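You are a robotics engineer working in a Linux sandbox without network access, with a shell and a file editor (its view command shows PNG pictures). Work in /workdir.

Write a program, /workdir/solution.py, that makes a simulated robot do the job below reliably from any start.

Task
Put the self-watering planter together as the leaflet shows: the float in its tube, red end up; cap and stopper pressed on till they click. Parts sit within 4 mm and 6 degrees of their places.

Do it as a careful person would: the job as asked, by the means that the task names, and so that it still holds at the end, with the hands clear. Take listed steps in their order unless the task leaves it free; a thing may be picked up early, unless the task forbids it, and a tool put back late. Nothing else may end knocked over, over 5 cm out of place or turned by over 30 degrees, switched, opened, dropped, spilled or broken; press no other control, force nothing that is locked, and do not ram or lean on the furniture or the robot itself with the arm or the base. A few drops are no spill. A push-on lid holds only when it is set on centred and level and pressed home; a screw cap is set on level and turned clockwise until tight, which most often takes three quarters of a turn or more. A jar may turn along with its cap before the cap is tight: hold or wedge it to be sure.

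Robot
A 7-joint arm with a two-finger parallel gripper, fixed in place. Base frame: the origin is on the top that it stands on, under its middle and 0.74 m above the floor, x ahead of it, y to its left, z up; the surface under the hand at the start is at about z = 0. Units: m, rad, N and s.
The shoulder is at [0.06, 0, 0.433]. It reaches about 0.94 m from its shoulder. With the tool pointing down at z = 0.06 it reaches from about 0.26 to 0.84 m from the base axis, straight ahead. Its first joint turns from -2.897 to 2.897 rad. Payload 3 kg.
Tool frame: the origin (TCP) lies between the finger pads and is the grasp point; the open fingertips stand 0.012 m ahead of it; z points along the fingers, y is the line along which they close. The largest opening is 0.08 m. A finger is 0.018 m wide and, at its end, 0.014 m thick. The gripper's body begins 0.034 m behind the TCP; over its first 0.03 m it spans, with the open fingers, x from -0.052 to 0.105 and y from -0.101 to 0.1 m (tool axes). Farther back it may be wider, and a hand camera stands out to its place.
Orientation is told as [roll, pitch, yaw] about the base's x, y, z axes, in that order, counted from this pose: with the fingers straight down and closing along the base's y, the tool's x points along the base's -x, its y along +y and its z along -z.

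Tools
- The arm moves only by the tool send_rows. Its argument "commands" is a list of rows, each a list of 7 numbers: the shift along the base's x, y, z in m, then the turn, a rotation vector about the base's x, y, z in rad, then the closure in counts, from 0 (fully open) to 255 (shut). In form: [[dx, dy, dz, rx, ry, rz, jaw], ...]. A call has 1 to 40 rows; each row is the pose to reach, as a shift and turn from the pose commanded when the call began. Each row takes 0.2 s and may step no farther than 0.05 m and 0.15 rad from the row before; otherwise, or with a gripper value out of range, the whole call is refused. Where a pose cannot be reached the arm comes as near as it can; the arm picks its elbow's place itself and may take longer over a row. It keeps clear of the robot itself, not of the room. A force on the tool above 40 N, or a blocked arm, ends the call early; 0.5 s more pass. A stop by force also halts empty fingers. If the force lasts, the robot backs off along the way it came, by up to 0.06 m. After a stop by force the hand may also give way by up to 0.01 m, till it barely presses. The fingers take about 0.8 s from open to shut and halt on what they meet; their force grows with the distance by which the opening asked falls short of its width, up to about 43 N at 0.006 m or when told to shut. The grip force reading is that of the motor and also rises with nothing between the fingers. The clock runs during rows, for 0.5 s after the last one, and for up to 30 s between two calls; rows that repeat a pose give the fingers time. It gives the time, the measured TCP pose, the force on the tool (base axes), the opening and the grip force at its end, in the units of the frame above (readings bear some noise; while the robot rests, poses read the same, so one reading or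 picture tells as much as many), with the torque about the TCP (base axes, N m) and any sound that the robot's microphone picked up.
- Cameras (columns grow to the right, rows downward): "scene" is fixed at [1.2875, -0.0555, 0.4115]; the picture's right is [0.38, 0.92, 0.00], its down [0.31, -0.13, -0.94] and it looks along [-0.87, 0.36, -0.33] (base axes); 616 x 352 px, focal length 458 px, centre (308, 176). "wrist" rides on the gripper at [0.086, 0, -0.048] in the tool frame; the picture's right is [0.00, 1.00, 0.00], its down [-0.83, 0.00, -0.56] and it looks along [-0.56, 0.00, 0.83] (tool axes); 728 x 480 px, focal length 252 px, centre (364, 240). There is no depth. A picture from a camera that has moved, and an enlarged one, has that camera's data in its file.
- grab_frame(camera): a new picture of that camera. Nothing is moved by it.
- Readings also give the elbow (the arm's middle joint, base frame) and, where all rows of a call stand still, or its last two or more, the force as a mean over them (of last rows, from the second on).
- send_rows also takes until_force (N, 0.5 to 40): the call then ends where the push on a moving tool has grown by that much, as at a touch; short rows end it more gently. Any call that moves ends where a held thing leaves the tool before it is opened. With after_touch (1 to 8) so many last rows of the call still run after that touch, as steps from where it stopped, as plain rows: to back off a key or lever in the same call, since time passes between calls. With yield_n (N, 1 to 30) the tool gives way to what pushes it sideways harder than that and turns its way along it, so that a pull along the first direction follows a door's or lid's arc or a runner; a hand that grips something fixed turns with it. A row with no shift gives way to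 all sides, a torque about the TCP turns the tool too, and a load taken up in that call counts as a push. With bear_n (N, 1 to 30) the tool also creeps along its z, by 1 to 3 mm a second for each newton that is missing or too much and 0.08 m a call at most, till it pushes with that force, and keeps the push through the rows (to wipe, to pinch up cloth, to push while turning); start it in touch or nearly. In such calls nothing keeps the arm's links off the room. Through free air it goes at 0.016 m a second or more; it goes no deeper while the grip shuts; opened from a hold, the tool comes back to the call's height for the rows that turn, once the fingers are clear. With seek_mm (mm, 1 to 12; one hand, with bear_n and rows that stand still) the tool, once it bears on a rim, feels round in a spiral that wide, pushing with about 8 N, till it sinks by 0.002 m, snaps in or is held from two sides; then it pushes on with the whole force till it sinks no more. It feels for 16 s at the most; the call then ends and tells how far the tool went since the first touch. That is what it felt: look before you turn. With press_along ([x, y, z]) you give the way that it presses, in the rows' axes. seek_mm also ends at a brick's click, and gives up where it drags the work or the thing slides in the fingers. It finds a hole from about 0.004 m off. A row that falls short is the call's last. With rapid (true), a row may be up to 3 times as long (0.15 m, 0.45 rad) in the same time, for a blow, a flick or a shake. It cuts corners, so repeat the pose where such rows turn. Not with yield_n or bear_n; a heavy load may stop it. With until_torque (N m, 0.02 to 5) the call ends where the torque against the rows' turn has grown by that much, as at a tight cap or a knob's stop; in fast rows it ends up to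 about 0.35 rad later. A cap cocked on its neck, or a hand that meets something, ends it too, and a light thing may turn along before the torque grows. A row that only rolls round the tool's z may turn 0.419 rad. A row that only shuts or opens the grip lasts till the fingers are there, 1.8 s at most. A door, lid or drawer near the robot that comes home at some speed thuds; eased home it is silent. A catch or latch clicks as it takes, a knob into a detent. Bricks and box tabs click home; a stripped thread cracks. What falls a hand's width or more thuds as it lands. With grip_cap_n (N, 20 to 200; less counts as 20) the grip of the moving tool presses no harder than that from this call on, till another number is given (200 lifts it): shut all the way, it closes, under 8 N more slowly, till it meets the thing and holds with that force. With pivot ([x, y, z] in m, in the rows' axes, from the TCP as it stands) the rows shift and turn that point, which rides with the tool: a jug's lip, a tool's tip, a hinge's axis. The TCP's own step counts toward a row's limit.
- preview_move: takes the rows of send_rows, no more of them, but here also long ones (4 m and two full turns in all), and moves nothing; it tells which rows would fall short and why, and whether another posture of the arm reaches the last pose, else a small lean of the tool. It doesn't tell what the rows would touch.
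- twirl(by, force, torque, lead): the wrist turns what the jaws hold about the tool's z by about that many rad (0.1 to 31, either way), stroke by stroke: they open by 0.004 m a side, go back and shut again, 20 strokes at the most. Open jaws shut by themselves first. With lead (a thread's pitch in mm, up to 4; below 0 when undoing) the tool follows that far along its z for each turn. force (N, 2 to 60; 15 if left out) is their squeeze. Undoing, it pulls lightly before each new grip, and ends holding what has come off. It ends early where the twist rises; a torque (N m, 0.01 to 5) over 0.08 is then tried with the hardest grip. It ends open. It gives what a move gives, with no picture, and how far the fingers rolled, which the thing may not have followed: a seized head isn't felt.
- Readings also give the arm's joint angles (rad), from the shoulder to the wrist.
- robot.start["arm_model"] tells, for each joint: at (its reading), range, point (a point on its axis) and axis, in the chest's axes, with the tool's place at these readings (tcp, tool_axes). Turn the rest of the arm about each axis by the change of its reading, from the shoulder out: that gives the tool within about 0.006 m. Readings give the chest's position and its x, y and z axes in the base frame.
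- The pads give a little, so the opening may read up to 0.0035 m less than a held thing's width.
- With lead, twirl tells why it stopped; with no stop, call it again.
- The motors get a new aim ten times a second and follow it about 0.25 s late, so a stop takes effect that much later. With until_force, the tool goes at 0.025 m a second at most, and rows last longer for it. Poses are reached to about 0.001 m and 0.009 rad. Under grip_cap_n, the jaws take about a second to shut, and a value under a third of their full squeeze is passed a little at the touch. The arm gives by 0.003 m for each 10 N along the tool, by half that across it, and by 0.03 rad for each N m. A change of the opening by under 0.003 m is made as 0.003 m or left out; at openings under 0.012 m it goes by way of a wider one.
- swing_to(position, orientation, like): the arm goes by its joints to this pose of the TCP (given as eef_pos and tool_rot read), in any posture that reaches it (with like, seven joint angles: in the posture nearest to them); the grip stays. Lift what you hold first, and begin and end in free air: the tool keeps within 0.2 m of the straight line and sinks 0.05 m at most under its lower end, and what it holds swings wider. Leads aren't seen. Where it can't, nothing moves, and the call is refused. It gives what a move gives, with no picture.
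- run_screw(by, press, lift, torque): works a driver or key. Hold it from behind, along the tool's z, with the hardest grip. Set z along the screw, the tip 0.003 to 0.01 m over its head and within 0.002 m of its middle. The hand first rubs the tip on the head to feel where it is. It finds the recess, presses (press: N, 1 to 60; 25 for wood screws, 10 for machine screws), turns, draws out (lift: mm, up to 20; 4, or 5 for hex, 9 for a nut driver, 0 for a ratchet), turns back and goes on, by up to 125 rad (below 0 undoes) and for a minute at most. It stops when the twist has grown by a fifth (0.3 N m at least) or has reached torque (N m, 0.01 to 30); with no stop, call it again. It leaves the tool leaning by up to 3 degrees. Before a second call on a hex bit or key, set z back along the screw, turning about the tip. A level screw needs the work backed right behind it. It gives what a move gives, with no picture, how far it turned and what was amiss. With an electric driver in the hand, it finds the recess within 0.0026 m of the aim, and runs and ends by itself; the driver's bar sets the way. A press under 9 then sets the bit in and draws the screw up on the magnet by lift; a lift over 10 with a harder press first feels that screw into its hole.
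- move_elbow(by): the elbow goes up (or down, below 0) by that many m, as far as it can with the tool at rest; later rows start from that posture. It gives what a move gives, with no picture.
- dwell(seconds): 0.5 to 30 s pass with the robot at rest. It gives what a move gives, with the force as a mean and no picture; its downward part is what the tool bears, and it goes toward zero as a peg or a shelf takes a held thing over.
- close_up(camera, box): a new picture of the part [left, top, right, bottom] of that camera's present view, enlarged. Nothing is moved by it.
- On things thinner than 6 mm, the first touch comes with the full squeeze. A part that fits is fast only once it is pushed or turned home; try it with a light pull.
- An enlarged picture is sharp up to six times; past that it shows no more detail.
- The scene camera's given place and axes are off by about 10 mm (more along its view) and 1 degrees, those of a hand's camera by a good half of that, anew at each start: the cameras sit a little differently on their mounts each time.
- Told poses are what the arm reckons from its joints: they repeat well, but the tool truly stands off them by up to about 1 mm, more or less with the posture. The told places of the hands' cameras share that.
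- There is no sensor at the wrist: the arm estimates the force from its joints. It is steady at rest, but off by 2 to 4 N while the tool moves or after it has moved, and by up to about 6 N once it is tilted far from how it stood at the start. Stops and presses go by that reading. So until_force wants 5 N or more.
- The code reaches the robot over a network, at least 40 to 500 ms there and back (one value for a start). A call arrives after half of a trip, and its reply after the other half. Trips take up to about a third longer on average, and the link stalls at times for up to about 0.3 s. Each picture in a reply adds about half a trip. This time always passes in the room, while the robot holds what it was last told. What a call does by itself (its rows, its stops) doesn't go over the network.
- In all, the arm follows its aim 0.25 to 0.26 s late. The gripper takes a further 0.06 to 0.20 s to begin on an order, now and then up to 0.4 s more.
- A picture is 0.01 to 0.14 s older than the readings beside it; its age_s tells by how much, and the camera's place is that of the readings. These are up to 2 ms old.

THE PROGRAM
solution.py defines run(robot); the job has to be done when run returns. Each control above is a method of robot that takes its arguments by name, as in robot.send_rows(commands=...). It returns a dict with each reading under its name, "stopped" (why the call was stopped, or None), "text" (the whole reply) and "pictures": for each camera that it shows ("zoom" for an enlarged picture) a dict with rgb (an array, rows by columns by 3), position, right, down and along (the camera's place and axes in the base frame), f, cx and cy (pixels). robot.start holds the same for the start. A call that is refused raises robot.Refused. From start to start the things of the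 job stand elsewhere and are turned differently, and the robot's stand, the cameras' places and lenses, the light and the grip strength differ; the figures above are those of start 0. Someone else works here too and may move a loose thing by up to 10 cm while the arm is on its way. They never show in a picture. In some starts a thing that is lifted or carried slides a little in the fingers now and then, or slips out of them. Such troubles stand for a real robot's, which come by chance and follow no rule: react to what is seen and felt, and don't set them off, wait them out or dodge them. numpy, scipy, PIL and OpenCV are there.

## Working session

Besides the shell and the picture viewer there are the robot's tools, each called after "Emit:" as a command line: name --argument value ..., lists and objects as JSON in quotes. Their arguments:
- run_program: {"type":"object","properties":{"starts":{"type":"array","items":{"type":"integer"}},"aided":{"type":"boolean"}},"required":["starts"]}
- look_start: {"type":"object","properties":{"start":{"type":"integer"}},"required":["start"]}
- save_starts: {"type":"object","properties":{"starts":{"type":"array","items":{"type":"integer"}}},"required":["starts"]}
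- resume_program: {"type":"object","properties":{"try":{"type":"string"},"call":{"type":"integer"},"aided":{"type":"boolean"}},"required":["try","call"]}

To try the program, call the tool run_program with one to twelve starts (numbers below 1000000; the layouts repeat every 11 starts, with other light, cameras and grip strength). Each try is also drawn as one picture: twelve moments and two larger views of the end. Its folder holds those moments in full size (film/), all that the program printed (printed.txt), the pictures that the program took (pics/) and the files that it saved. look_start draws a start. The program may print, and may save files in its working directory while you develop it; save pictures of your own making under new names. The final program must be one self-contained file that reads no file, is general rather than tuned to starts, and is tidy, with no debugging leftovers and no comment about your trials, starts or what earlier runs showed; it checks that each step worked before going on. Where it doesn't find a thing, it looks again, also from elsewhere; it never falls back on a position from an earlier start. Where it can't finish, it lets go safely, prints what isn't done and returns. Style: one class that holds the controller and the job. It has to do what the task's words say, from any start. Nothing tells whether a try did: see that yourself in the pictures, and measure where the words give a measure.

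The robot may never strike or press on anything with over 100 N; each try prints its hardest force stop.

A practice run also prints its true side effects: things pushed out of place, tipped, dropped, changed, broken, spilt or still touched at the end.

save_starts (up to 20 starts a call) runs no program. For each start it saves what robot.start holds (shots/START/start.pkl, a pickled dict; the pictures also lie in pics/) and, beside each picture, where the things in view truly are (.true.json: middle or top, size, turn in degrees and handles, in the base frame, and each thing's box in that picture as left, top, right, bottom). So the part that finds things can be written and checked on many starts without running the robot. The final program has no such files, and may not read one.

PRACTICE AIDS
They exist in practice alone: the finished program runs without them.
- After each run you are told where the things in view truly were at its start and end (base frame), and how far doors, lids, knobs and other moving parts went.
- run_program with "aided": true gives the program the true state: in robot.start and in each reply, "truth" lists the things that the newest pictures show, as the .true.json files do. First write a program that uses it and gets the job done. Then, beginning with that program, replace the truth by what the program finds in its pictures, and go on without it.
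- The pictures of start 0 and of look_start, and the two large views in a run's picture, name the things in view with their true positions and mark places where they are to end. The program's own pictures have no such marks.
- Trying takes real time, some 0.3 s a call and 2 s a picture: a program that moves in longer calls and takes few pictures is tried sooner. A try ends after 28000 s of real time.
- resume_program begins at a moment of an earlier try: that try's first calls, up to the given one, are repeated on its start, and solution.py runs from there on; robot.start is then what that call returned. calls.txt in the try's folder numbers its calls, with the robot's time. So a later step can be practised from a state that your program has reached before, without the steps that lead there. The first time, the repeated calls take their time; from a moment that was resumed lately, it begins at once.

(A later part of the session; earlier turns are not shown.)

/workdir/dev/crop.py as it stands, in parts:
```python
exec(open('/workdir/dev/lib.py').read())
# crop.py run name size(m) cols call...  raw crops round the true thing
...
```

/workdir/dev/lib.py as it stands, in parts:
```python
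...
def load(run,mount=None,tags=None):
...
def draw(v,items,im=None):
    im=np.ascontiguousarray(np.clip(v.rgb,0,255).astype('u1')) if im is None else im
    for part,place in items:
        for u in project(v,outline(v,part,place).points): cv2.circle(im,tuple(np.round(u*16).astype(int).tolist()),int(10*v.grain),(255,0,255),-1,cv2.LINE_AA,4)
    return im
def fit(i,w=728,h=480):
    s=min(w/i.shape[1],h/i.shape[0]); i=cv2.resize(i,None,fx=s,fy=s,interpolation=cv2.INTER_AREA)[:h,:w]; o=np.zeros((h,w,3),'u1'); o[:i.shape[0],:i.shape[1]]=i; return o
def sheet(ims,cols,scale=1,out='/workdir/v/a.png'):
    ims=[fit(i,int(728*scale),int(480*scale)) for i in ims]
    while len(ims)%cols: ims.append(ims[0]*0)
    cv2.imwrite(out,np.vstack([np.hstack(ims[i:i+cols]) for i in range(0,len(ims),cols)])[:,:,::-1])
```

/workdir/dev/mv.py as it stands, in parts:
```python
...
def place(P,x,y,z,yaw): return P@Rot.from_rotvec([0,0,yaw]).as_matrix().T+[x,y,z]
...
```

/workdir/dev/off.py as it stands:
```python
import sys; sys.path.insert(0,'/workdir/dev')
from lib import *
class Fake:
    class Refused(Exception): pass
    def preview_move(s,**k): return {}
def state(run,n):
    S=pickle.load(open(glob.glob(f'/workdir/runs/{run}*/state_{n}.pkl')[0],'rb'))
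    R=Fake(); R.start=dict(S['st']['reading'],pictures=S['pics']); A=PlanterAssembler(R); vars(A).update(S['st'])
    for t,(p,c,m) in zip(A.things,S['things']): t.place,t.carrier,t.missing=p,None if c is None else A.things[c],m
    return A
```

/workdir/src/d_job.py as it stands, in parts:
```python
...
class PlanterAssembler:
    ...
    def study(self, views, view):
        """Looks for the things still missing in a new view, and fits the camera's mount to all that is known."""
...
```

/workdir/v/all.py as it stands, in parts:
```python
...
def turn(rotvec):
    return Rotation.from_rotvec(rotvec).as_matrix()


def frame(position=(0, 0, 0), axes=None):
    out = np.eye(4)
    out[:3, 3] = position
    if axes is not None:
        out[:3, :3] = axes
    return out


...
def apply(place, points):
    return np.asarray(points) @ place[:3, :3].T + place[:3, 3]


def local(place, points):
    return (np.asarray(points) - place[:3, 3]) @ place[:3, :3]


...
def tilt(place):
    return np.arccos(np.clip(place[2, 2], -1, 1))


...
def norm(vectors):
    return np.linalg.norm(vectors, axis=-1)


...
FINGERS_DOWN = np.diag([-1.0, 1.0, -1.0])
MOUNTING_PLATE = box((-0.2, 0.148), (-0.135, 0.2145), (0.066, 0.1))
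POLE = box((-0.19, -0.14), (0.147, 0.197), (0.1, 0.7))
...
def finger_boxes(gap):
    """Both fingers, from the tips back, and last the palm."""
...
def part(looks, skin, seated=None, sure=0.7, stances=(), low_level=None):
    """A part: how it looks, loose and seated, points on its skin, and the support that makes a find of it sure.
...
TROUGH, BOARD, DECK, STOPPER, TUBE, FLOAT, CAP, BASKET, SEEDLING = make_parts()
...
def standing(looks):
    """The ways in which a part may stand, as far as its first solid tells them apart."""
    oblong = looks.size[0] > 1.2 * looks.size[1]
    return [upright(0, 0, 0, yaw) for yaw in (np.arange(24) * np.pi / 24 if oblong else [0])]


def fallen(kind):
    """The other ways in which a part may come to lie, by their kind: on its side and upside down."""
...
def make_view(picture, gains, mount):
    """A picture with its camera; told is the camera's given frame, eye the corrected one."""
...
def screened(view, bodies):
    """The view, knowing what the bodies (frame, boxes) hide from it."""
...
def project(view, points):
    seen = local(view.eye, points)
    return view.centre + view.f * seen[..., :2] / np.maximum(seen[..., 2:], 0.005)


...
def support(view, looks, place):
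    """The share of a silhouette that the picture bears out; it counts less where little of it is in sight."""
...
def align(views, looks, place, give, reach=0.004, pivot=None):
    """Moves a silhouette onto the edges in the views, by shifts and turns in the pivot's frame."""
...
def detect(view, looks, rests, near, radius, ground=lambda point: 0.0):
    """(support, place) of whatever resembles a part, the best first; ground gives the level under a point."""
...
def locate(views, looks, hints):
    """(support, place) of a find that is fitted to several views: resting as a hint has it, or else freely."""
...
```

Emit:
run_program --starts '[23,22]' --aided true

```text
start 23: the program ran to its end; ended at 472 s after 201 calls; force stops 0; side effects: none; picture: runs/032_start23/film.png
truly, at the start (base frame, m): planter trough middle [0.312, 0.268, 0.035], turned 1.0 degrees; planter deck middle [0.007, 0.296, 0.012], turned 24.0 degrees; gauge tube middle [0.545, 0.235, 0.061], turned 0.0 degrees; gauge float middle [0.605, 0.235, 0.053], turned 0.0 degrees; net basket middle [0.535, 0.315, 0.032], turned 0.0 degrees; seedling plug middle [0.675, 0.315, 0.056], turned 0.0 degrees; net basket middle [0.607, 0.315, 0.032], turned 0.0 degrees; seedling plug middle [0.738, 0.315, 0.056], turned 0.0 degrees; filler stopper middle [0.735, 0.235, 0.021], turned 0.0 degrees; gauge cap middle [0.67, 0.235, 0.016], turned 0.0 degrees; seedling board middle [0.635, 0.28, 0.018], turned 0.0 degrees
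truly, at the end (base frame, m): planter trough middle [0.312, 0.268, 0.035], turned 1.0 degrees; planter deck middle [0.313, 0.267, 0.07], turned 1.0 degrees; gauge tube middle [0.421, 0.269, 0.062], turned 2.0 degrees; gauge float middle [0.421, 0.269, 0.058], turned 2.0 degrees; net basket middle [0.368, 0.269, 0.051], turned 2.0 degrees; seedling plug middle [0.369, 0.269, 0.079], turned 1.0 degrees; net basket middle [0.256, 0.266, 0.051], turned 9.0 degrees; seedling plug middle [0.256, 0.267, 0.079], turned 1.0 degrees; filler stopper middle [0.313, 0.267, 0.084], turned 1.0 degrees; gauge cap middle [0.421, 0.269, 0.111], turned 1.0 degrees; yellow t-shirt middle [0.426, 0.508, 0.032], its own corners (two of the hem, then the upper outer ends) [[0.431, 0.429, 0.001], [0.422, 0.501, 0.001], [0.524, 0.557, 0.001], [0.349, 0.453, 0.001]], the middle of its top edge [0.448, 0.592, 0.005], 20% lying open; seedling board middle [0.635, 0.28, 0.018], turned 0.0 degrees
truly, parts that move: brown carton back bottom flap turns from 90 (shut) to 0 (open) degrees: 0 at the start, 0 to 0 on the way, 0 at the end; brown carton front bottom flap turns from 90 (shut) to 0 (open) degrees: 0 at the start, 0 to 0 on the way, 0 at the end; brown carton left bottom flap turns from 90 (shut) to 0 (open) degrees: 0 at the start, 0 to 0 on the way, 0 at the end

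start 22: the program ran to its end; ended at 495 s after 197 calls; force stops 0; side effects: none; picture: runs/032_start22/film.png
truly, at the start (base frame, m): planter trough middle [0.444, 0.282, 0.035], turned 2.0 degrees; planter deck middle [0.131, 0.299, 0.012], turned 24.0 degrees; gauge tube middle [0.645, 0.235, 0.061], turned 0.0 degrees; gauge float middle [0.705, 0.235, 0.053], turned 0.0 degrees; net basket middle [0.635, 0.315, 0.032], turned 0.0 degrees; seedling plug middle [0.775, 0.315, 0.056], turned 0.0 degrees; net basket middle [0.707, 0.315, 0.032], turned 0.0 degrees; seedling plug middle [0.838, 0.315, 0.056], turned 0.0 degrees; filler stopper middle [0.835, 0.235, 0.021], turned 0.0 degrees; gauge cap middle [0.77, 0.235, 0.016], turned 0.0 degrees
truly, at the end (base frame, m): planter trough middle [0.444, 0.282, 0.035], turned 2.0 degrees; planter deck middle [0.444, 0.282, 0.07], turned 2.0 degrees; gauge tube middle [0.553, 0.286, 0.062], turned 1.0 degrees; gauge float middle [0.553, 0.286, 0.058], turned 9.0 degrees; net basket middle [0.5, 0.284, 0.051], turned -28.0 degrees; seedling plug middle [0.5, 0.285, 0.079], turned 2.0 degrees; net basket middle [0.387, 0.28, 0.051], turned -6.0 degrees; seedling plug middle [0.388, 0.281, 0.079], turned 2.0 degrees; filler stopper middle [0.444, 0.282, 0.084], turned -13.0 degrees; gauge cap middle [0.553, 0.286, 0.111], turned 2.0 degrees; yellow t-shirt middle [0.526, 0.508, 0.032], its own corners (two of the hem, then the upper outer ends) [[0.531, 0.429, 0.001], [0.522, 0.501, 0.001], [0.624, 0.557, 0.001], [0.449, 0.453, 0.001]], the middle of its top edge [0.548, 0.592, 0.005], 20% lying open; planter leaflet middle [0.144, 0.54, 0.133], turned 5.0 degrees; seedling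 board middle [0.734, 0.28, 0.018], turned 0.0 degrees
```

```bash
cd /workdir; ls runs/031_start23/pics | grep png | tr '\n' ' '; cat > dev/pics.py <<'E'
exec(open('/workdir/dev/lib.py').read())
run,cols,scale=sys.argv[1],int(sys.argv[2]),float(sys.argv[3]); ims=[]
for f in sorted(glob.glob(f'/workdir/runs/{run}*/pics/*.png')):
    n=int(os.path.basename(f)[:3])
    if int(sys.argv[4])<=n<=int(sys.argv[5]):
        im=np.ascontiguousarray(fit(cv2.imread(f)[:,:,::-1])); cv2.putText(im,str(n),(5,45),0,1.5,(255,0,0),3); ims.append(im)
sheet(ims,cols,scale)
E
python3 dev/pics.py 031_start23 4 0.55 55 175
```

```text
000_scene.png 000_wrist.png 002_scene.png 005_wrist.png 008_wrist.png 011_wrist.png 014_wrist.png 018_wrist.png 020_wrist.png 024_wrist.png 026_wrist.png 030_wrist.png 033_wrist.png 037_wrist.png 040_wrist.png 044_wrist.png 046_wrist.png 052_wrist.png 055_wrist.png 059_wrist.png 061_wrist.png 065_wrist.png 071_wrist.png 074_wrist.png 081_zoom.png 087_wrist.png 092_wrist.png 103_wrist.png 106_zoom.png 110_zoom.png 116_wrist.png 120_wrist.png 125_zoom.png 134_wrist.png 138_zoom.png 141_zoom.png 147_wrist.png 151_wrist.png 156_zoom.png 165_wrist.png 168_zoom.png 172_zoom.png 177_wrist.png 180_wrist.png 186_zoom.png 193_wrist.png 198_wrist.png 202_wrist.png 205_wrist.png 208_zoom.png 212_zoom.png 215_wrist.png 218_wrist.png 221_zoom.png 225_zoom.png 228_wrist.png 231_wrist.png 234_wrist.png 239_wrist.png 242_wrist.png 247_zoom.png 256_wrist.png 259_zoom.png 262_zoom.png 286_wrist.png 289_wrist.png 295_zoom.png 303_wrist.png 306_wrist.png 309_wrist.png 312_wrist.png 316_zoom.png 319_zoom.png 322_wrist.png 325_wrist.png 328_wrist.png 332_wrist.png 336_wrist.png 339_wrist.png 342_zoom.png 345_zoom.png 348_wrist.png 351_wrist.png 354_wrist.png 358_wrist.png 
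```

View /workdir/v/a.png

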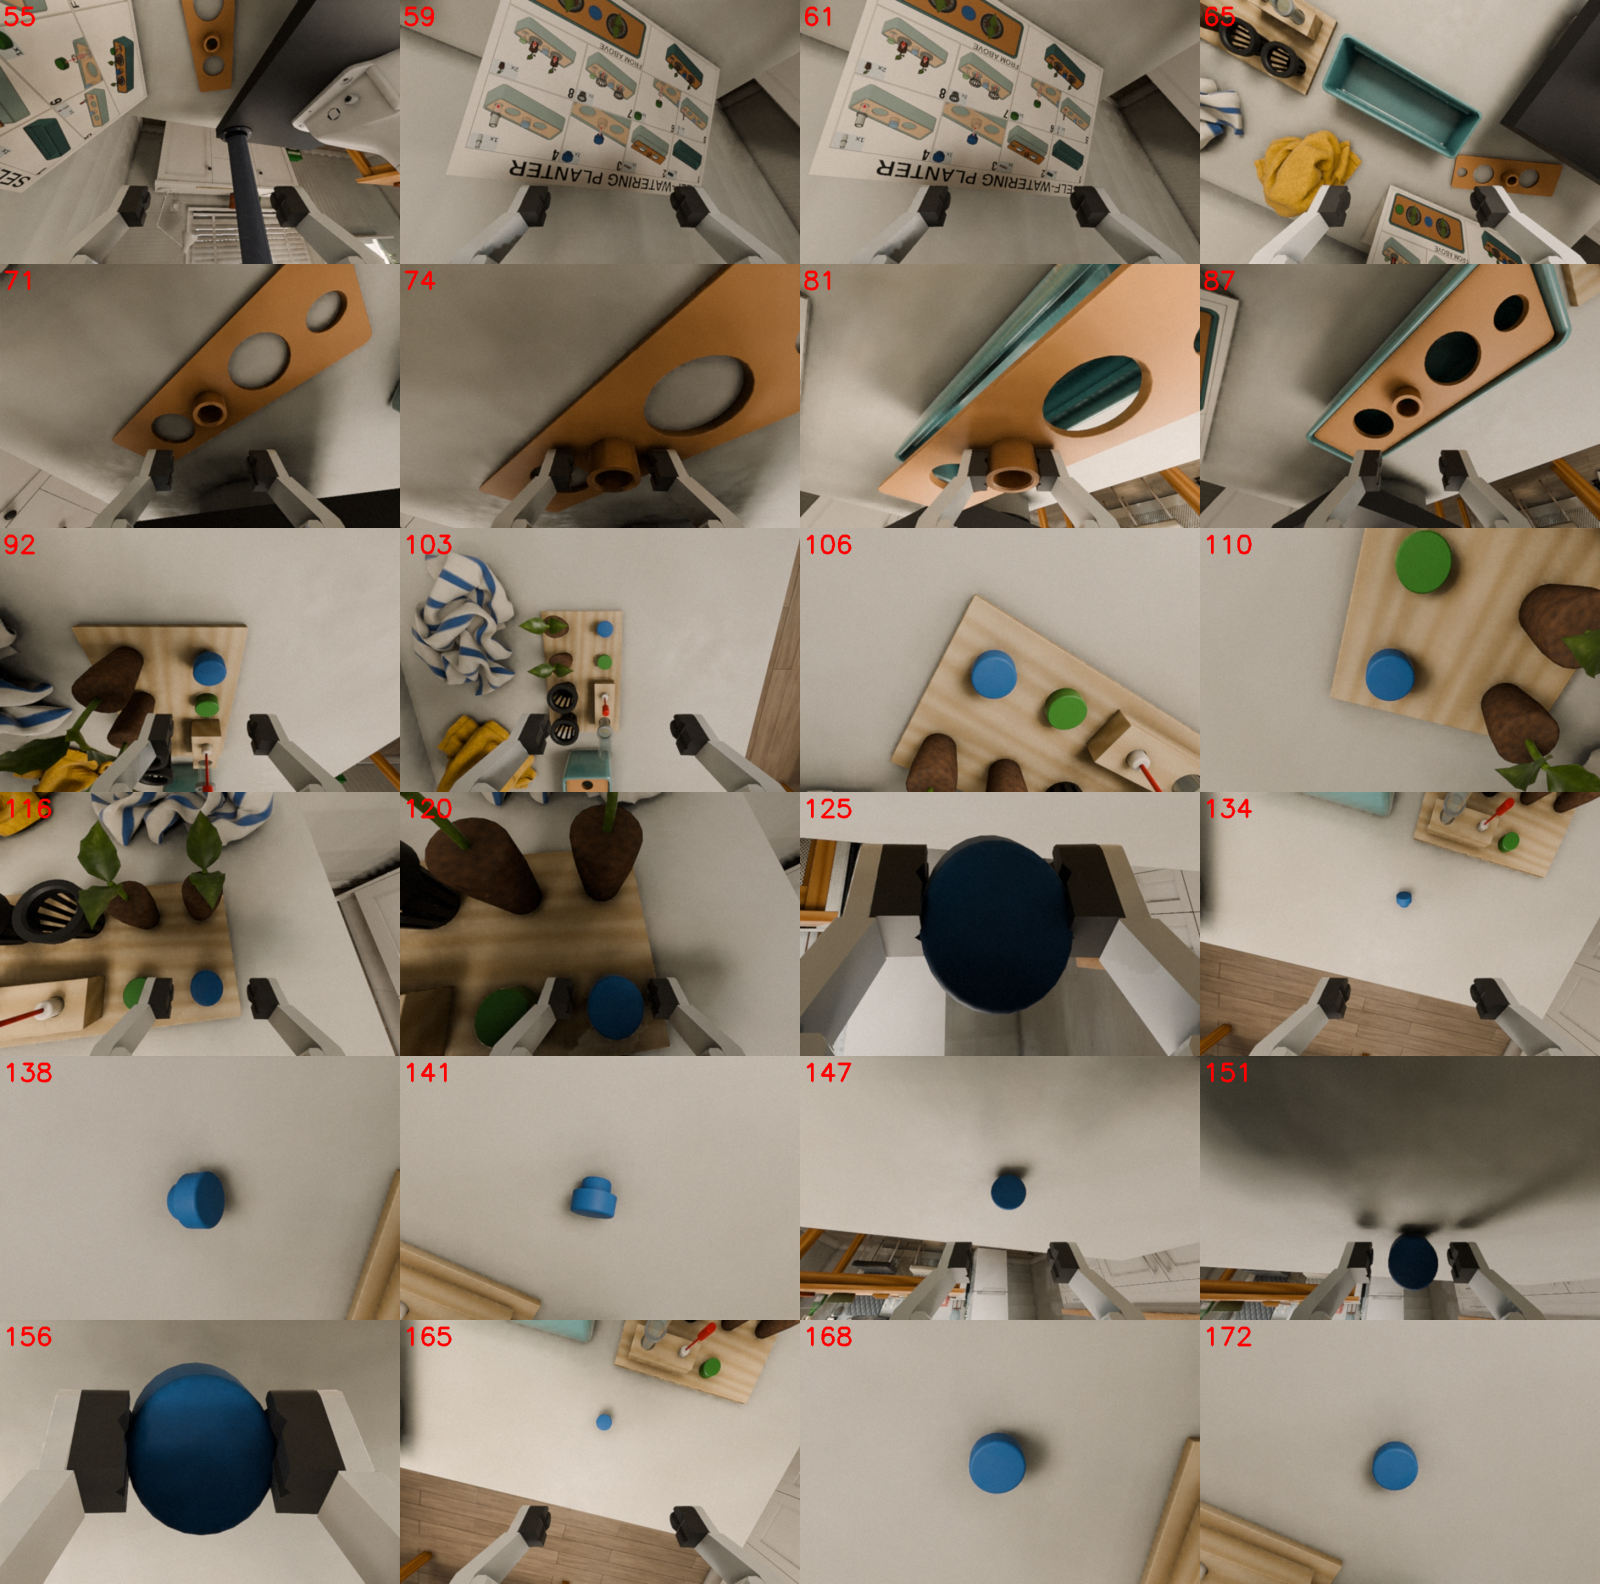

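```bash
cd /workdir; for r in 032_start23 032_start22; do grep -E "^(study|survey|STEP|find|refresh|between|   (tube|stopper))" runs/$r/trace.txt | cut -c1-150 | head -32; done; python3 dev/pics.py 031_start23 6 0.4 175 360
```

```text
study #7 1.5s [-7.9, -1.2, 8.9, 'stopper', 'cap', 'seedling', 'seedling']
study #12 0.4s [-7.1, -1.0, 8.7, 'stopper', 'cap', 'seedling', 'seedling']
study #17 0.6s [-7.2, -0.9, 8.6, 'stopper', 'cap', 'seedling', 'seedling']
study #22 1.0s [-7.1, -1.0, 8.5, 'stopper', 'seedling']
study #27 0.8s [-7.3, -0.8, 8.5, 'stopper', 'seedling']
study #32 1.0s [-7.3, -0.8, 8.5]
study #35 0.9s [-7.4, -0.8, 8.4]
study #38 1.0s [-7.3, -0.8, 8.3]
survey #38 25.6s 
   stopper@[0.733 0.236 0.021] err[-1.5  0.9  0. ] tilt0.0/0
   tube@[0.544 0.236 0.061] err[-1.   0.6 -0. ] tilt0.0/0
find_planter #41 0.4s (True, 'trough@[0.311 0.268 0.035] err[-1.2 -0.   0. ] dyaw0.0 tilt0.0/0')
STEP #41 deck
refresh #45 0.0s ['deck']
between_fingers #48 0.1s (np.True_, 'deck@[0.006 0.296 0.012] err[-0.7  0.1  0.1] dyaw-0.0 tilt0.0/0')
STEP #58 stopper
refresh #62 0.1s ['stopper', 'cap', 'float', 'tube', 'basket', 'seedling']
between_fingers #65 0.1s (np.True_, 'stopper@[0.734 0.236 0.021] err[-0.9  0.9  0. ] tilt0.0/0')
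STEP #77 tube
refresh #81 0.1s ['cap', 'float', 'tube', 'basket', 'basket', 'seedling']
between_fingers #84 0.1s (np.True_, 'tube@[0.541 0.237 0.061] err[-4.2  2.1 -0. ] tilt0.0/0')
STEP #95 float
refresh #99 0.1s ['cap', 'float', 'basket', 'basket', 'seedling', 'seedling']
between_fingers #102 0.1s (np.True_, 'float@[0.603 0.236 0.053] err[-2.2  1.3  0. ] tilt0.0/0')
STEP #112 cap
refresh #116 0.1s ['cap', 'basket', 'seedling', 'seedling']
between_fingers #119 0.1s (np.True_, 'cap@[0.669 0.235 0.016] err[-0.5  0.4 -0. ] tilt0.0/0')
STEP #131 basket
refresh #135 0.0s ['basket', 'basket']
between_fingers #138 0.1s (np.True_, 'basket@[0.535 0.316 0.032] err[ 0.2  0.9 -0.1] tilt0.0/0')
STEP #148 basket
refresh #152 0.1s ['basket', 'seedling', 'seedling']
study #7 1.6s [-0.6, 2.3, 1.3, 'stopper', 'cap', 'float', 'board', 'tube', 'seedling', 'seedling']
study #12 0.9s [-1.2, 2.2, 1.3, 'stopper', 'cap', 'float', 'board', 'tube', 'seedling', 'seedling']
study #17 1.2s [-1.5, 2.3, 1.2]
study #21 0.6s [-1.4, 2.3, 1.2]
study #24 0.8s [-1.4, 2.3, 1.2]
survey #24 9.6s 
   stopper@[0.835 0.234 0.021] err[-0.2 -0.5 -0. ] tilt0.0/0
   tube@[0.645 0.235 0.061] err[ 0.1 -0.1  0. ] tilt0.0/0
find_planter #27 0.5s (True, 'trough@[0.443 0.282 0.035] err[-0.9 -0.3 -0.1] dyaw-0.7 tilt0.0/0')
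STEP #27 deck
refresh #31 0.0s ['deck']
between_fingers #34 0.1s (np.True_, 'deck@[0.131 0.298 0.012] err[ 0.2 -0.8 -0.1] dyaw0.0 tilt0.0/0')
STEP #44 stopper
refresh #49 0.1s ['stopper', 'cap', 'basket', 'seedling', 'seedling']
between_fingers #52 0.1s (np.True_, 'stopper@[0.835 0.235 0.021] err[ 0.3  0.4 -0. ] tilt0.0/0')
STEP #65 tube
refresh #69 0.1s ['cap', 'float', 'tube', 'basket', 'basket', 'seedling']
between_fingers #72 0.1s (np.True_, 'tube@[0.646 0.235 0.061] err[0.5 0.2 0. ] tilt0.0/0')
STEP #82 float
refresh #86 0.1s ['cap', 'float', 'basket', 'basket', 'seedling']
between_fingers #89 0.1s (np.True_, 'float@[0.706 0.235 0.053] err[1.  0.3 0. ] tilt0.0/0')
STEP #99 cap
refresh #103 0.1s ['cap', 'basket', 'seedling', 'seedling']
between_fingers #106 0.1s (np.True_, 'cap@[0.77  0.235 0.016] err[1.4 0.9 0. ] tilt0.0/0')
STEP #117 basket
refresh #121 0.1s ['basket', 'basket', 'seedling', 'seedling']
between_fingers #124 0.1s (np.True_, 'basket@[0.636 0.314 0.032] err[ 1.5 -1.  -0. ] tilt0.0/0')
STEP #134 basket
refresh #138 0.1s ['basket', 'seedling', 'seedling']
between_fingers #141 0.1s (np.True_, 'basket@[0.707 0.313 0.032] err[ 1.2 -0.5 -0.1] tilt0.0/0')
STEP #151 seedling
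refresh #155 0.1s ['seedling', 'seedling']
```

View /workdir/v/a.png

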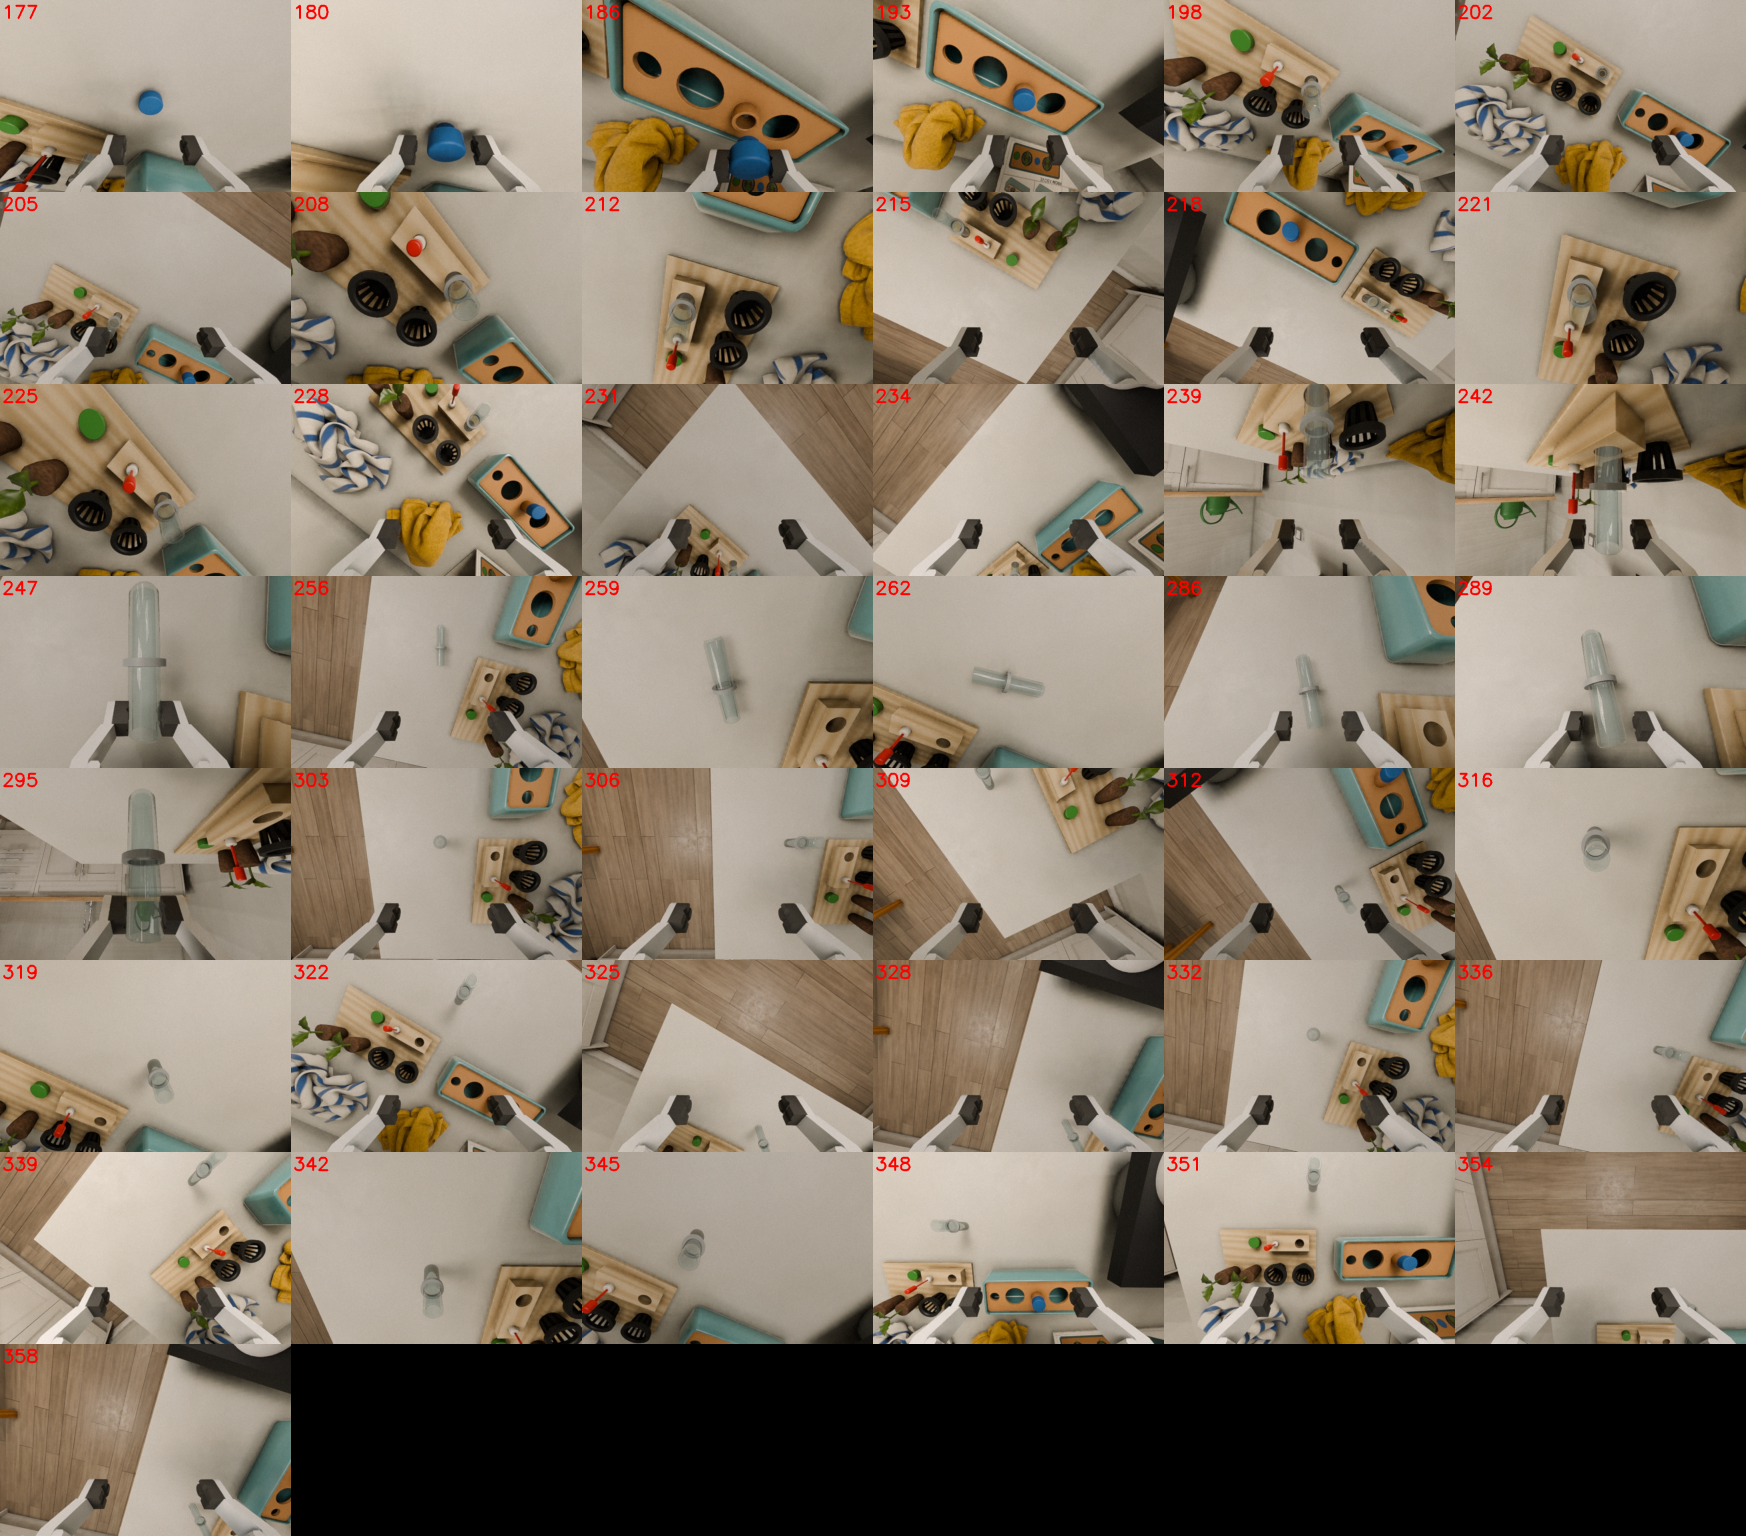

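```bash
cd /workdir; cat runs/031_start23/pics/106_zoom.json; echo; cat >> dev/lib.py <<'E'
def raw_pics(run):
    out={}
    for f in sorted(glob.glob(f'/workdir/runs/{run}*/pics/*.png')):
        j=json.load(open(f[:-3]+'json')); j['rgb']=cv2.imread(f)[:,:,::-1].copy(); out[os.path.basename(f)[:-4]]=j
    return out
E
python3 dev/pics.py 031_start23 6 0.4 0 62; cp v/a.png v/b1.png; python3 dev/pics.py 032_start23 6 0.4 0 30;python3 -c "
import cv2,numpy as np
r=lambda n:cv2.imread('/workdir/v/%s.png'%n)
cv2.imwrite('/workdir/v/a.png',np.vstack([r('b1'),r('a')]))"; cat runs/031_start23/pics/005_wrist.json
```

```text
{"position": [0.7761, 0.1623, 0.2238], "right": [-0.8662, -0.4998, 0.0054], "down": [-0.4103, 0.7173, 0.5631], "along": [-0.2854, 0.4855, -0.8263], "f": 537.4, "cx": 336.3, "cy": 377.6, "age_s": 0.037}
{"position": [0.2833, 0.2751, 0.42], "right": [0.2601, 0.9656, 0.0021], "down": [0.9471, -0.2555, 0.1946], "along": [0.1884, -0.0487, -0.9809], "f": 251.9, "cx": 364.0, "cy": 240.0, "age_s": 0.051}
```

View /workdir/v/a.png

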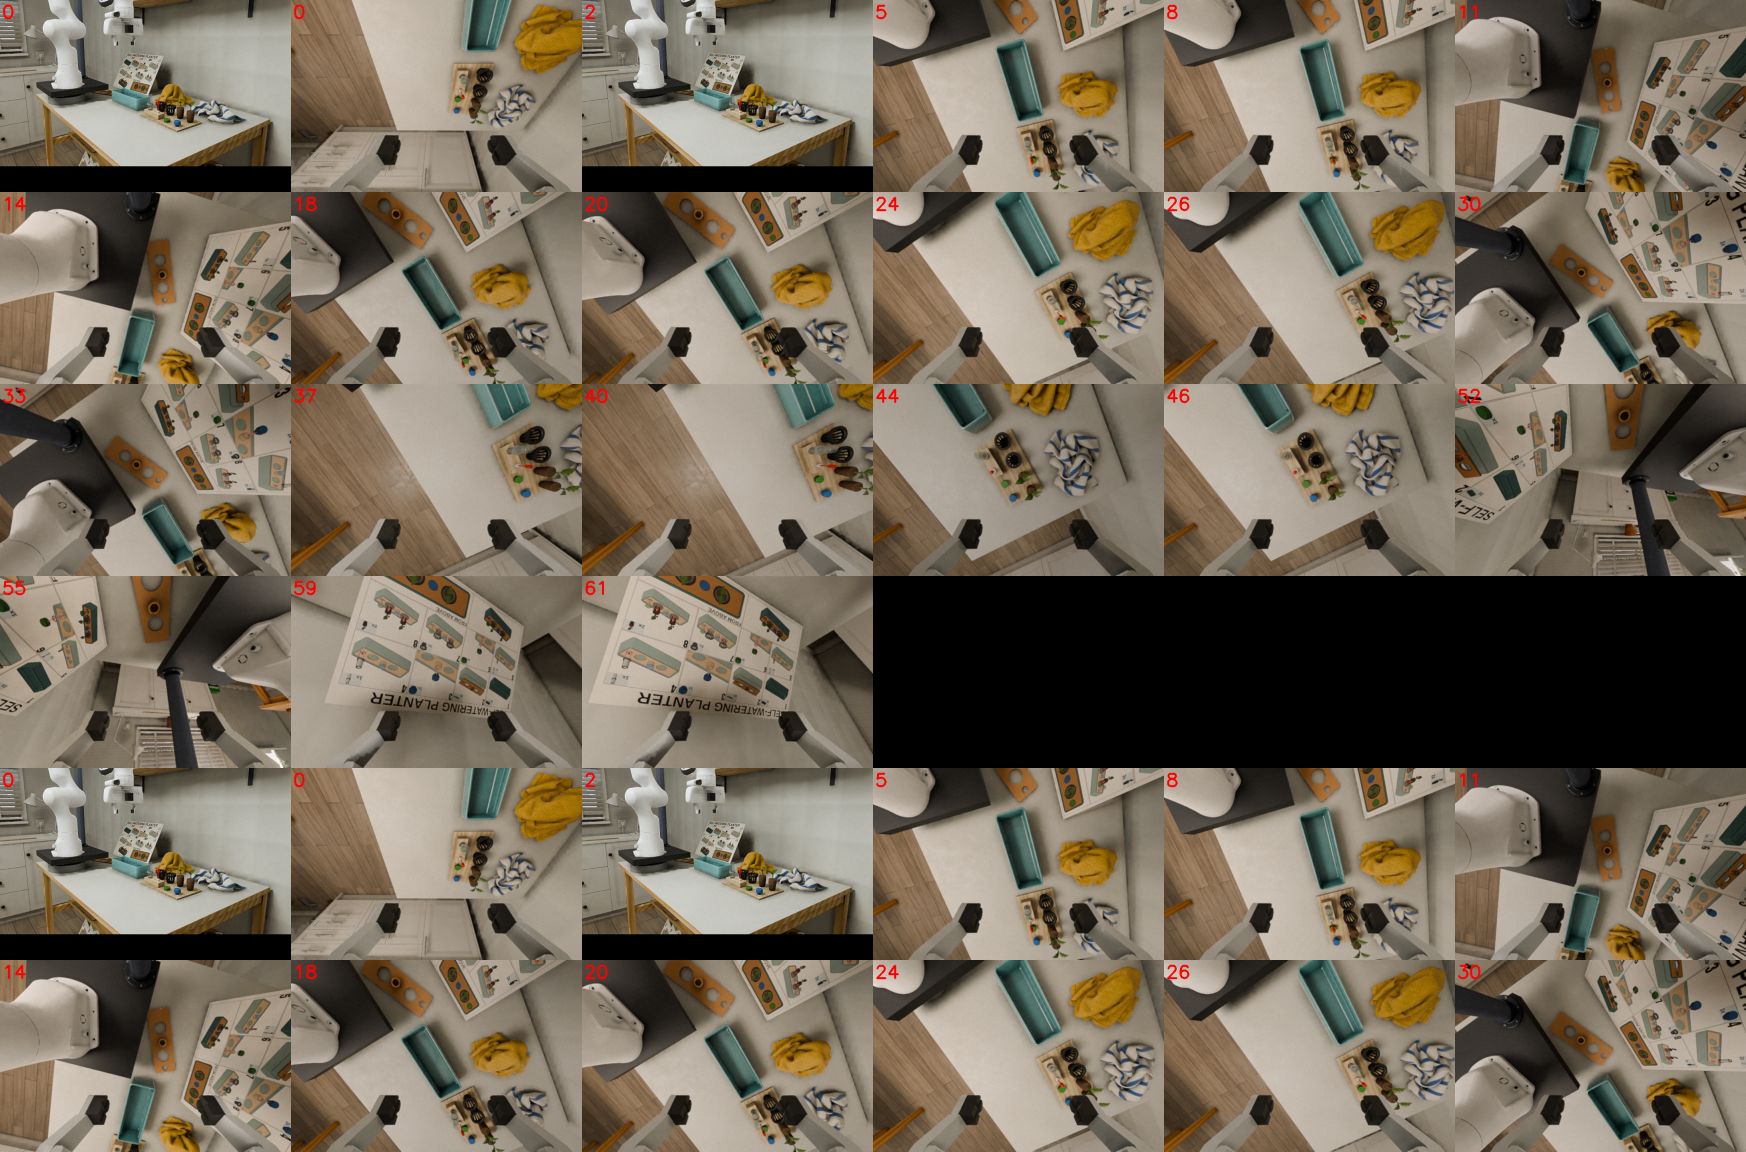

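```bash
cd /workdir; head -30 runs/032_start23/trace.txt | grep -v "off \[" | cut -c1-220; cat > dev/t37.py <<'E'
from off import *
run=sys.argv[1]; P=raw_pics(run)
class F(Fake): pass
R=F(); R.start=dict(pictures={'wrist':P['000_wrist']},eef_pos=[.48,0,.26],tool_rot=[0,0,0],finger_gap=0.08)
A=PlanterAssembler(R)
L=pickle.load(open(glob.glob(f'/workdir/runs/{sys.argv[2]}*/log.pkl')[0],'rb')); e=L[2]; p=e['pics']['wrist']; p['rgb']=P['000_wrist']['rgb']
A.camera=np.linalg.inv(frame(e['pos'],Rotation.from_euler('xyz',e['rot']).as_matrix()@FINGERS_DOWN))@make_view(p,1,np.eye(4)).told
def mk(k):
    v=make_view(P[k],A.gains,A.mount); v.tool=v.told@np.linalg.inv(A.camera)
    return screened(v,[(v.tool,finger_boxes(0.08)),(np.eye(4),[MOUNTING_PLATE,POLE])])
if __name__=='__main__':
  keys=[k for k in P if 'wrist' in k and 0<int(k[:3])<=int(sys.argv[3])]; views=[]
  for a,b in zip(keys[::2],keys[1::2]):
    views+=[mk(a),mk(b)]; A.study(views,views[-2])
    print(a,(A.mount[:3,3]*1e3).round(1),(Rotation.from_matrix(A.mount[:3,:3]).as_rotvec()*1e3).round(1),[(t.part.name,None if t.missing else t.place[:3,3].round(3).tolist()) for t in A.things])
E
cd dev; python3 t37.py 031_start23 032_start23 62
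```

```text
   #1 t1 send_ [0.464 0.14  0.366] [0. 0. 0.] gap 0.08 F [0.0, -0.1, -0.2] q [ 0.3 -0.3  0.   2.6  0.   0.9  0.3]    
   #4 t5 send_ [0.342 0.259 0.343] [-0.26  0.4   0.  ] gap 0.08 F [0.0, 0.5, 0.1] q [ 0.5 -0.2  0.2  2.5  0.4  1.1  0.6]    
   #6 t6 send_ [0.332 0.22  0.342] [-0.26  0.4   0.  ] gap 0.08 F [0.7, 0.9, 0.4] q [ 0.4 -0.3  0.1  2.6  0.4  1.1  0.6]    
study #7 1.5s [-7.9, -1.2, 8.9, 'stopper', 'cap', 'seedling', 'seedling']
   #9 t11 send_ [0.042 0.288 0.343] [ 0.26  0.4  -0.01] gap 0.08 F [0.1, 1.2, 0.7] q [ 0.9 -0.7  0.5  2.9  0.7  1.2  0.7]    
   #11 t12 send_ [0.053 0.25  0.343] [ 0.26  0.4  -0.  ] gap 0.08 F [0.1, 1.3, 0.4] q [ 1.  -0.8  0.4  3.   0.7  1.3  0.7]    
study #12 0.4s [-7.1, -1.0, 8.7, 'stopper', 'cap', 'seedling', 'seedling']
   #14 t21 send_ [0.286 0.306 0.343] [-0.52  0.4   0.  ] gap 0.08 F [-1.6, -0.8, 1.7] q [ 0.5 -0.3  0.3  2.6  0.6  1.   0.9]    
   #16 t22 send_ [0.267 0.272 0.342] [-0.52  0.4   0.  ] gap 0.08 F [0.2, -0.2, 0.5] q [ 0.5 -0.5  0.3  2.8  0.6  1.   0.9]    
study #17 0.6s [-7.2, -0.9, 8.6, 'stopper', 'cap', 'seedling', 'seedling']
   #19 t27 send_ [0.438 0.165 0.343] [-0.53  0.4  -0.01] gap 0.08 F [-0.6, 1.4, 1.4] q [ 0.2 -0.1  0.1  2.4  0.3  1.1  0.6]    
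   #21 t28 send_ [0.418 0.131 0.343] [-0.53  0.4  -0.  ] gap 0.08 F [0.0, 0.8, 1.1] q [ 0.2 -0.2  0.   2.5  0.3  1.1  0.6]    
study #22 1.0s [-7.1, -1.0, 8.5, 'stopper', 'seedling']
   #24 t34 send_ [0.084 0.347 0.343] [-0.53  0.4  -0.  ] gap 0.08 F [0.6, -1.1, 1.8] q [ 0.8 -0.6  0.6  2.9  0.9  0.9  1.3]    
   #26 t36 send_ [0.065 0.312 0.343] [-0.53  0.4   0.  ] gap 0.08 F [0.2, 1.0, 1.2] q [ 0.9 -0.8  0.5  3.   0.9  1.   1.3]    
study #27 0.8s [-7.3, -0.8, 8.5, 'stopper', 'seedling']
   #29 t46 send_ [ 0.493 -0.033  0.342] [-0.52  0.4   0.  ] gap 0.08 F [-0.6, -1.0, 0.8] q [ 0.1 -0.  -0.2  2.3  0.2  1.3  0.3]    
   #31 t47 send_ [ 0.474 -0.067  0.343] [-0.52  0.4   0.  ] gap 0.08 F [0.6, 0.7, 0.3] q [ 0.  -0.  -0.2  2.3  0.1  1.3  0.3]    
005_wrist [-7.3 -0.7  8.6] [-3.9  0.4 -0.6] [('trough', [0.311, 0.273, 0.0]), ('deck', None), ('stopper', None), ('cap', None), ('float', [0.611, 0.24, 0.009]), ('board', [0.634, 0.282, 0.0]), ('tube', [0.544, 0.239, 0.009]), ('basket', [0.534, 0.316, 0.009]), ('basket', None), ('seedling', None), ('seedling', None)]
011_wrist [-6.9 -1.   8.7] [-6.6 -3.6  0.1] [('trough', [0.312, 0.267, 0.0]), ('deck', [0.008, 0.297, -0.0]), ('stopper', None), ('cap', None), ('float', [0.609, 0.239, 0.009]), ('board', [0.635, 0.28, 0.0]), ('tube', [0.545, 0.237, 0.009]), ('basket', [0.535, 0.315, 0.009]), ('basket', None), ('seedling', None), ('seedling', None)]
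018_wrist [-7.1 -0.9  8.7] [-5.6 -1.7 -0.3] [('trough', [0.312, 0.268, 0.0]), ('deck', [0.007, 0.297, -0.0]), ('stopper', None), ('cap', None), ('float', [0.609, 0.234, 0.009]), ('board', [0.635, 0.28, 0.0]), ('tube', [0.543, 0.235, 0.009]), ('basket', [0.535, 0.315, 0.009]), ('basket', None), ('seedling', None), ('seedling', None)]
024_wrist [-7.1 -0.9  8.6] [-5.6 -1.4 -0.1] [('trough', [0.312, 0.268, 0.0]), ('deck', [0.007, 0.298, -0.0]), ('stopper', None), ('cap', [0.669, 0.235, 0.009]), ('float', [0.604, 0.233, 0.009]), ('board', [0.634, 0.28, 0.0]), ('tube', [0.544, 0.235, 0.009]), ('basket', [0.535, 0.315, 0.009]), ('basket', None), ('seedling', [0.675, 0.314, 0.009]), ('seedling', None)]
030_wrist [-7.3 -0.7  8.6] [-3.6 -0.4 -1.6] [('trough', [0.311, 0.268, 0.0]), ('deck', [0.006, 0.297, -0.0]), ('stopper', None), ('cap', [0.668, 0.236, 0.009]), ('float', [0.604, 0.234, 0.009]), ('board', [0.634, 0.281, 0.0]), ('tube', [0.544, 0.236, 0.009]), ('basket', [0.534, 0.316, 0.009]), ('basket', None), ('seedling', [0.674, 0.315, 0.009]), ('seedling', None)]
037_wrist [-7.3 -0.7  8.6] [-3.4  0.1 -1.8] [('trough', [0.311, 0.268, 0.0]), ('deck', [0.006, 0.298, -0.0]), ('stopper', [0.735, 0.236, 0.009]), ('cap', [0.669, 0.236, 0.009]), ('float', [0.604, 0.234, 0.009]), ('board', [0.634, 0.281, 0.0]), ('tube', [0.544, 0.236, 0.009]), ('basket', [0.534, 0.316, 0.009]), ('basket', None), ('seedling', [0.674, 0.315, 0.009]), ('seedling', None)]
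044_wrist [-7.4 -0.7  8.6] [-3.5  0.3 -1.7] [('trough', [0.311, 0.268, 0.0]), ('deck', [0.006, 0.298, -0.0]), ('stopper', [0.734, 0.236, 0.009]), ('cap', [0.669, 0.236, 0.009]), ('float', [0.604, 0.234, 0.009]), ('board', [0.634, 0.281, 0.0]), ('tube', [0.544, 0.236, 0.009]), ('basket', [0.534, 0.316, 0.009]), ('basket', [0.606, 0.316, 0.009]), ('seedling', [0.674, 0.316, 0.009]), ('seedling', None)]
052_wrist [-7.3 -0.6  8.5] [-2.7 -0.8 -2.8] [('trough', [0.311, 0.268, 0.0]), ('deck', [0.006, 0.297, 0.0]), ('stopper', [0.734, 0.236, 0.009]), ('cap', [0.669, 0.236, 0.009]), ('float', [0.604, 0.234, 0.009]), ('board', [0.633, 0.281, 0.0]), ('tube', [0.544, 0.236, 0.009]), ('basket', [0.534, 0.315, 0.009]), ('basket', [0.606, 0.315, 0.009]), ('seedling', [0.674, 0.316, 0.009]), ('seedling', None)]
059_wrist [-7.3 -0.6  8.5] [-2.8 -0.7 -2.7] [('trough', [0.311, 0.268, 0.0]), ('deck', [0.006, 0.297, 0.0]), ('stopper', [0.734, 0.236, 0.009]), ('cap', [0.669, 0.236, 0.009]), ('float', [0.604, 0.234, 0.009]), ('board', [0.633, 0.281, 0.0]), ('tube', [0.544, 0.236, 0.009]), ('basket', [0.534, 0.315, 0.009]), ('basket', [0.606, 0.315, 0.009]), ('seedling', [0.674, 0.316, 0.009]), ('seedling', None)]
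```

```bash
cd /workdir; cat > dev/t38.py <<'E'
import sys; sys.argv=['','031_start23','032_start23']
__name__='x'; exec(open('t37.py').read())
A.mount=frame([-.0073,-.0007,.0086],turn([-.0035,0,-.0017]))
print(A.gains)
ims=[]
for kind,keys,c,g in ((STOPPER,('103_wrist','106_zoom','110_zoom'),(0.735,0.235,0.021),.009),(TUBE,('198_wrist',),(0.545,0.235,0.061),.009),(TUBE,('202_wrist',),(0.545,0.235,0.061),.009),(TUBE,('205_wrist','208_zoom','212_zoom'),(0.545,0.235,0.061),.009),(TUBE,('218_wrist','221_zoom','225_zoom'),(0.545,0.235,0.061),.009),(TUBE,('303_wrist',),(0.511,0.092,0.052),0),(TUBE,('306_wrist',),(0.511,0.092,0.052),0),(TUBE,('312_wrist','316_zoom','319_zoom'),(0.511,0.092,0.052),0),(TUBE,('339_wrist','342_zoom','345_zoom'),(0.511,0.092,0.052),0)):
    vs=[mk(k) for k in keys]; c=np.array(c); true=frame(c-kind.middle)
    fit_=align(vs,kind,true,(.005,.005,0,0,0,0))
    print(kind.name,keys,'true support',[round(support(v,kind,fit_),2) for v in vs],((fit_-true)[:3,3]*1e3).round(1))
    H=sorted((e for rests in (standing(kind),*fallen(kind)) for e in detect(vs[0],kind,rests,c,0.2,lambda p:g) if e[0]>0.4*kind.sure),key=lambda e:-e[0])
    print('   hints',[(float(round(q,2)),int(norm((apply(p,kind.middle)-c)[:2])*1e3),round(np.degrees(tilt(p)))) for q,p in H[:6]])
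    if len(vs)>1 and H:
        q,p=locate(vs,kind,[h[1] for h in H if norm(apply(h[1],kind.middle)-apply(H[0][1],kind.middle))<0.05]); print('   locate',round(q,2),((apply(p,kind.middle)-c)*1e3).round(1),round(np.degrees(tilt(p))))
    for v in vs:
        u=project(v,c); r=int(0.05*v.f/local(v.eye,c)[2])
        im=cv2.getRectSubPix(draw(v,[(kind,fit_)]) if len(sys.argv)>9 else np.clip(v.rgb,0,255).astype('u1'),(2*r,2*r),tuple(map(float,u))); ims.append(cv2.resize(im,(240,240),interpolation=cv2.INTER_CUBIC))
while len(ims)%7: ims.append(ims[0]*0)
cv2.imwrite('/workdir/v/a.png',np.vstack([np.hstack(ims[i:i+7]) for i in range(0,len(ims),7)])[:,:,::-1])
E
cd dev; python3 t38.py
```

```text
[0.929 0.991 1.095]
stopper ('103_wrist', '106_zoom', '110_zoom') true support [np.float64(0.77), np.float64(0.99), np.float64(0.77)] [-1.2  0.6  0. ]
   hints [(1.0, 1, 180), (0.85, 1, 0), (0.42, 2, 89), (0.41, 1, 89)]
   locate 0.85 [-1.2  0.6 -0. ] 0
tube ('198_wrist',) true support [np.float64(0.61)] [-1.   1.2  0. ]
   hints [(0.34, 195, 86), (0.34, 145, 86), (0.33, 161, 86), (0.31, 195, 86), (0.29, 255, 86), (0.28, 183, 86)]
tube ('202_wrist',) true support [np.float64(0.95)] [-1.5  0.9  0. ]
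   hints []
tube ('205_wrist', '208_zoom', '212_zoom') true support [np.float64(0.47), np.float64(0.63), np.float64(0.67)] [-0.3  0.3  0. ]
   hints [(0.46, 8, 0), (0.38, 54, 86), (0.38, 28, 86), (0.31, 63, 86), (0.31, 27, 0), (0.28, 47, 0)]
   locate 0.4 [-1.2  0.5 10.3] 179
tube ('218_wrist', '221_zoom', '225_zoom') true support [np.float64(0.57), np.float64(0.81), np.float64(0.41)] [-0.3  0.3  0. ]
   hints []
tube ('303_wrist',) true support [np.float64(1.0)] [-0.7  0.4  0. ]
   hints []
tube ('306_wrist',) true support [np.float64(0.79)] [-0.7  0.7  0. ]
   hints []
tube ('312_wrist', '316_zoom', '319_zoom') true support [np.float64(0.73), np.float64(0.95), np.float64(0.61)] [-0.6  0.3  0. ]
   hints [(0.36, 35, 0), (0.35, 71, 86), (0.31, 176, 86), (0.29, 46, 0)]
   locate 0.5 [1.5 0.1 3.4] 177
tube ('339_wrist', '342_zoom', '345_zoom') true support [np.float64(0.96), np.float64(0.51), np.float64(0.84)] [-1.7  0.9  0. ]
   hints [(0.45, 77, 86)]
   locate 0.69 [-1.6  0.4  1.6] 0
```

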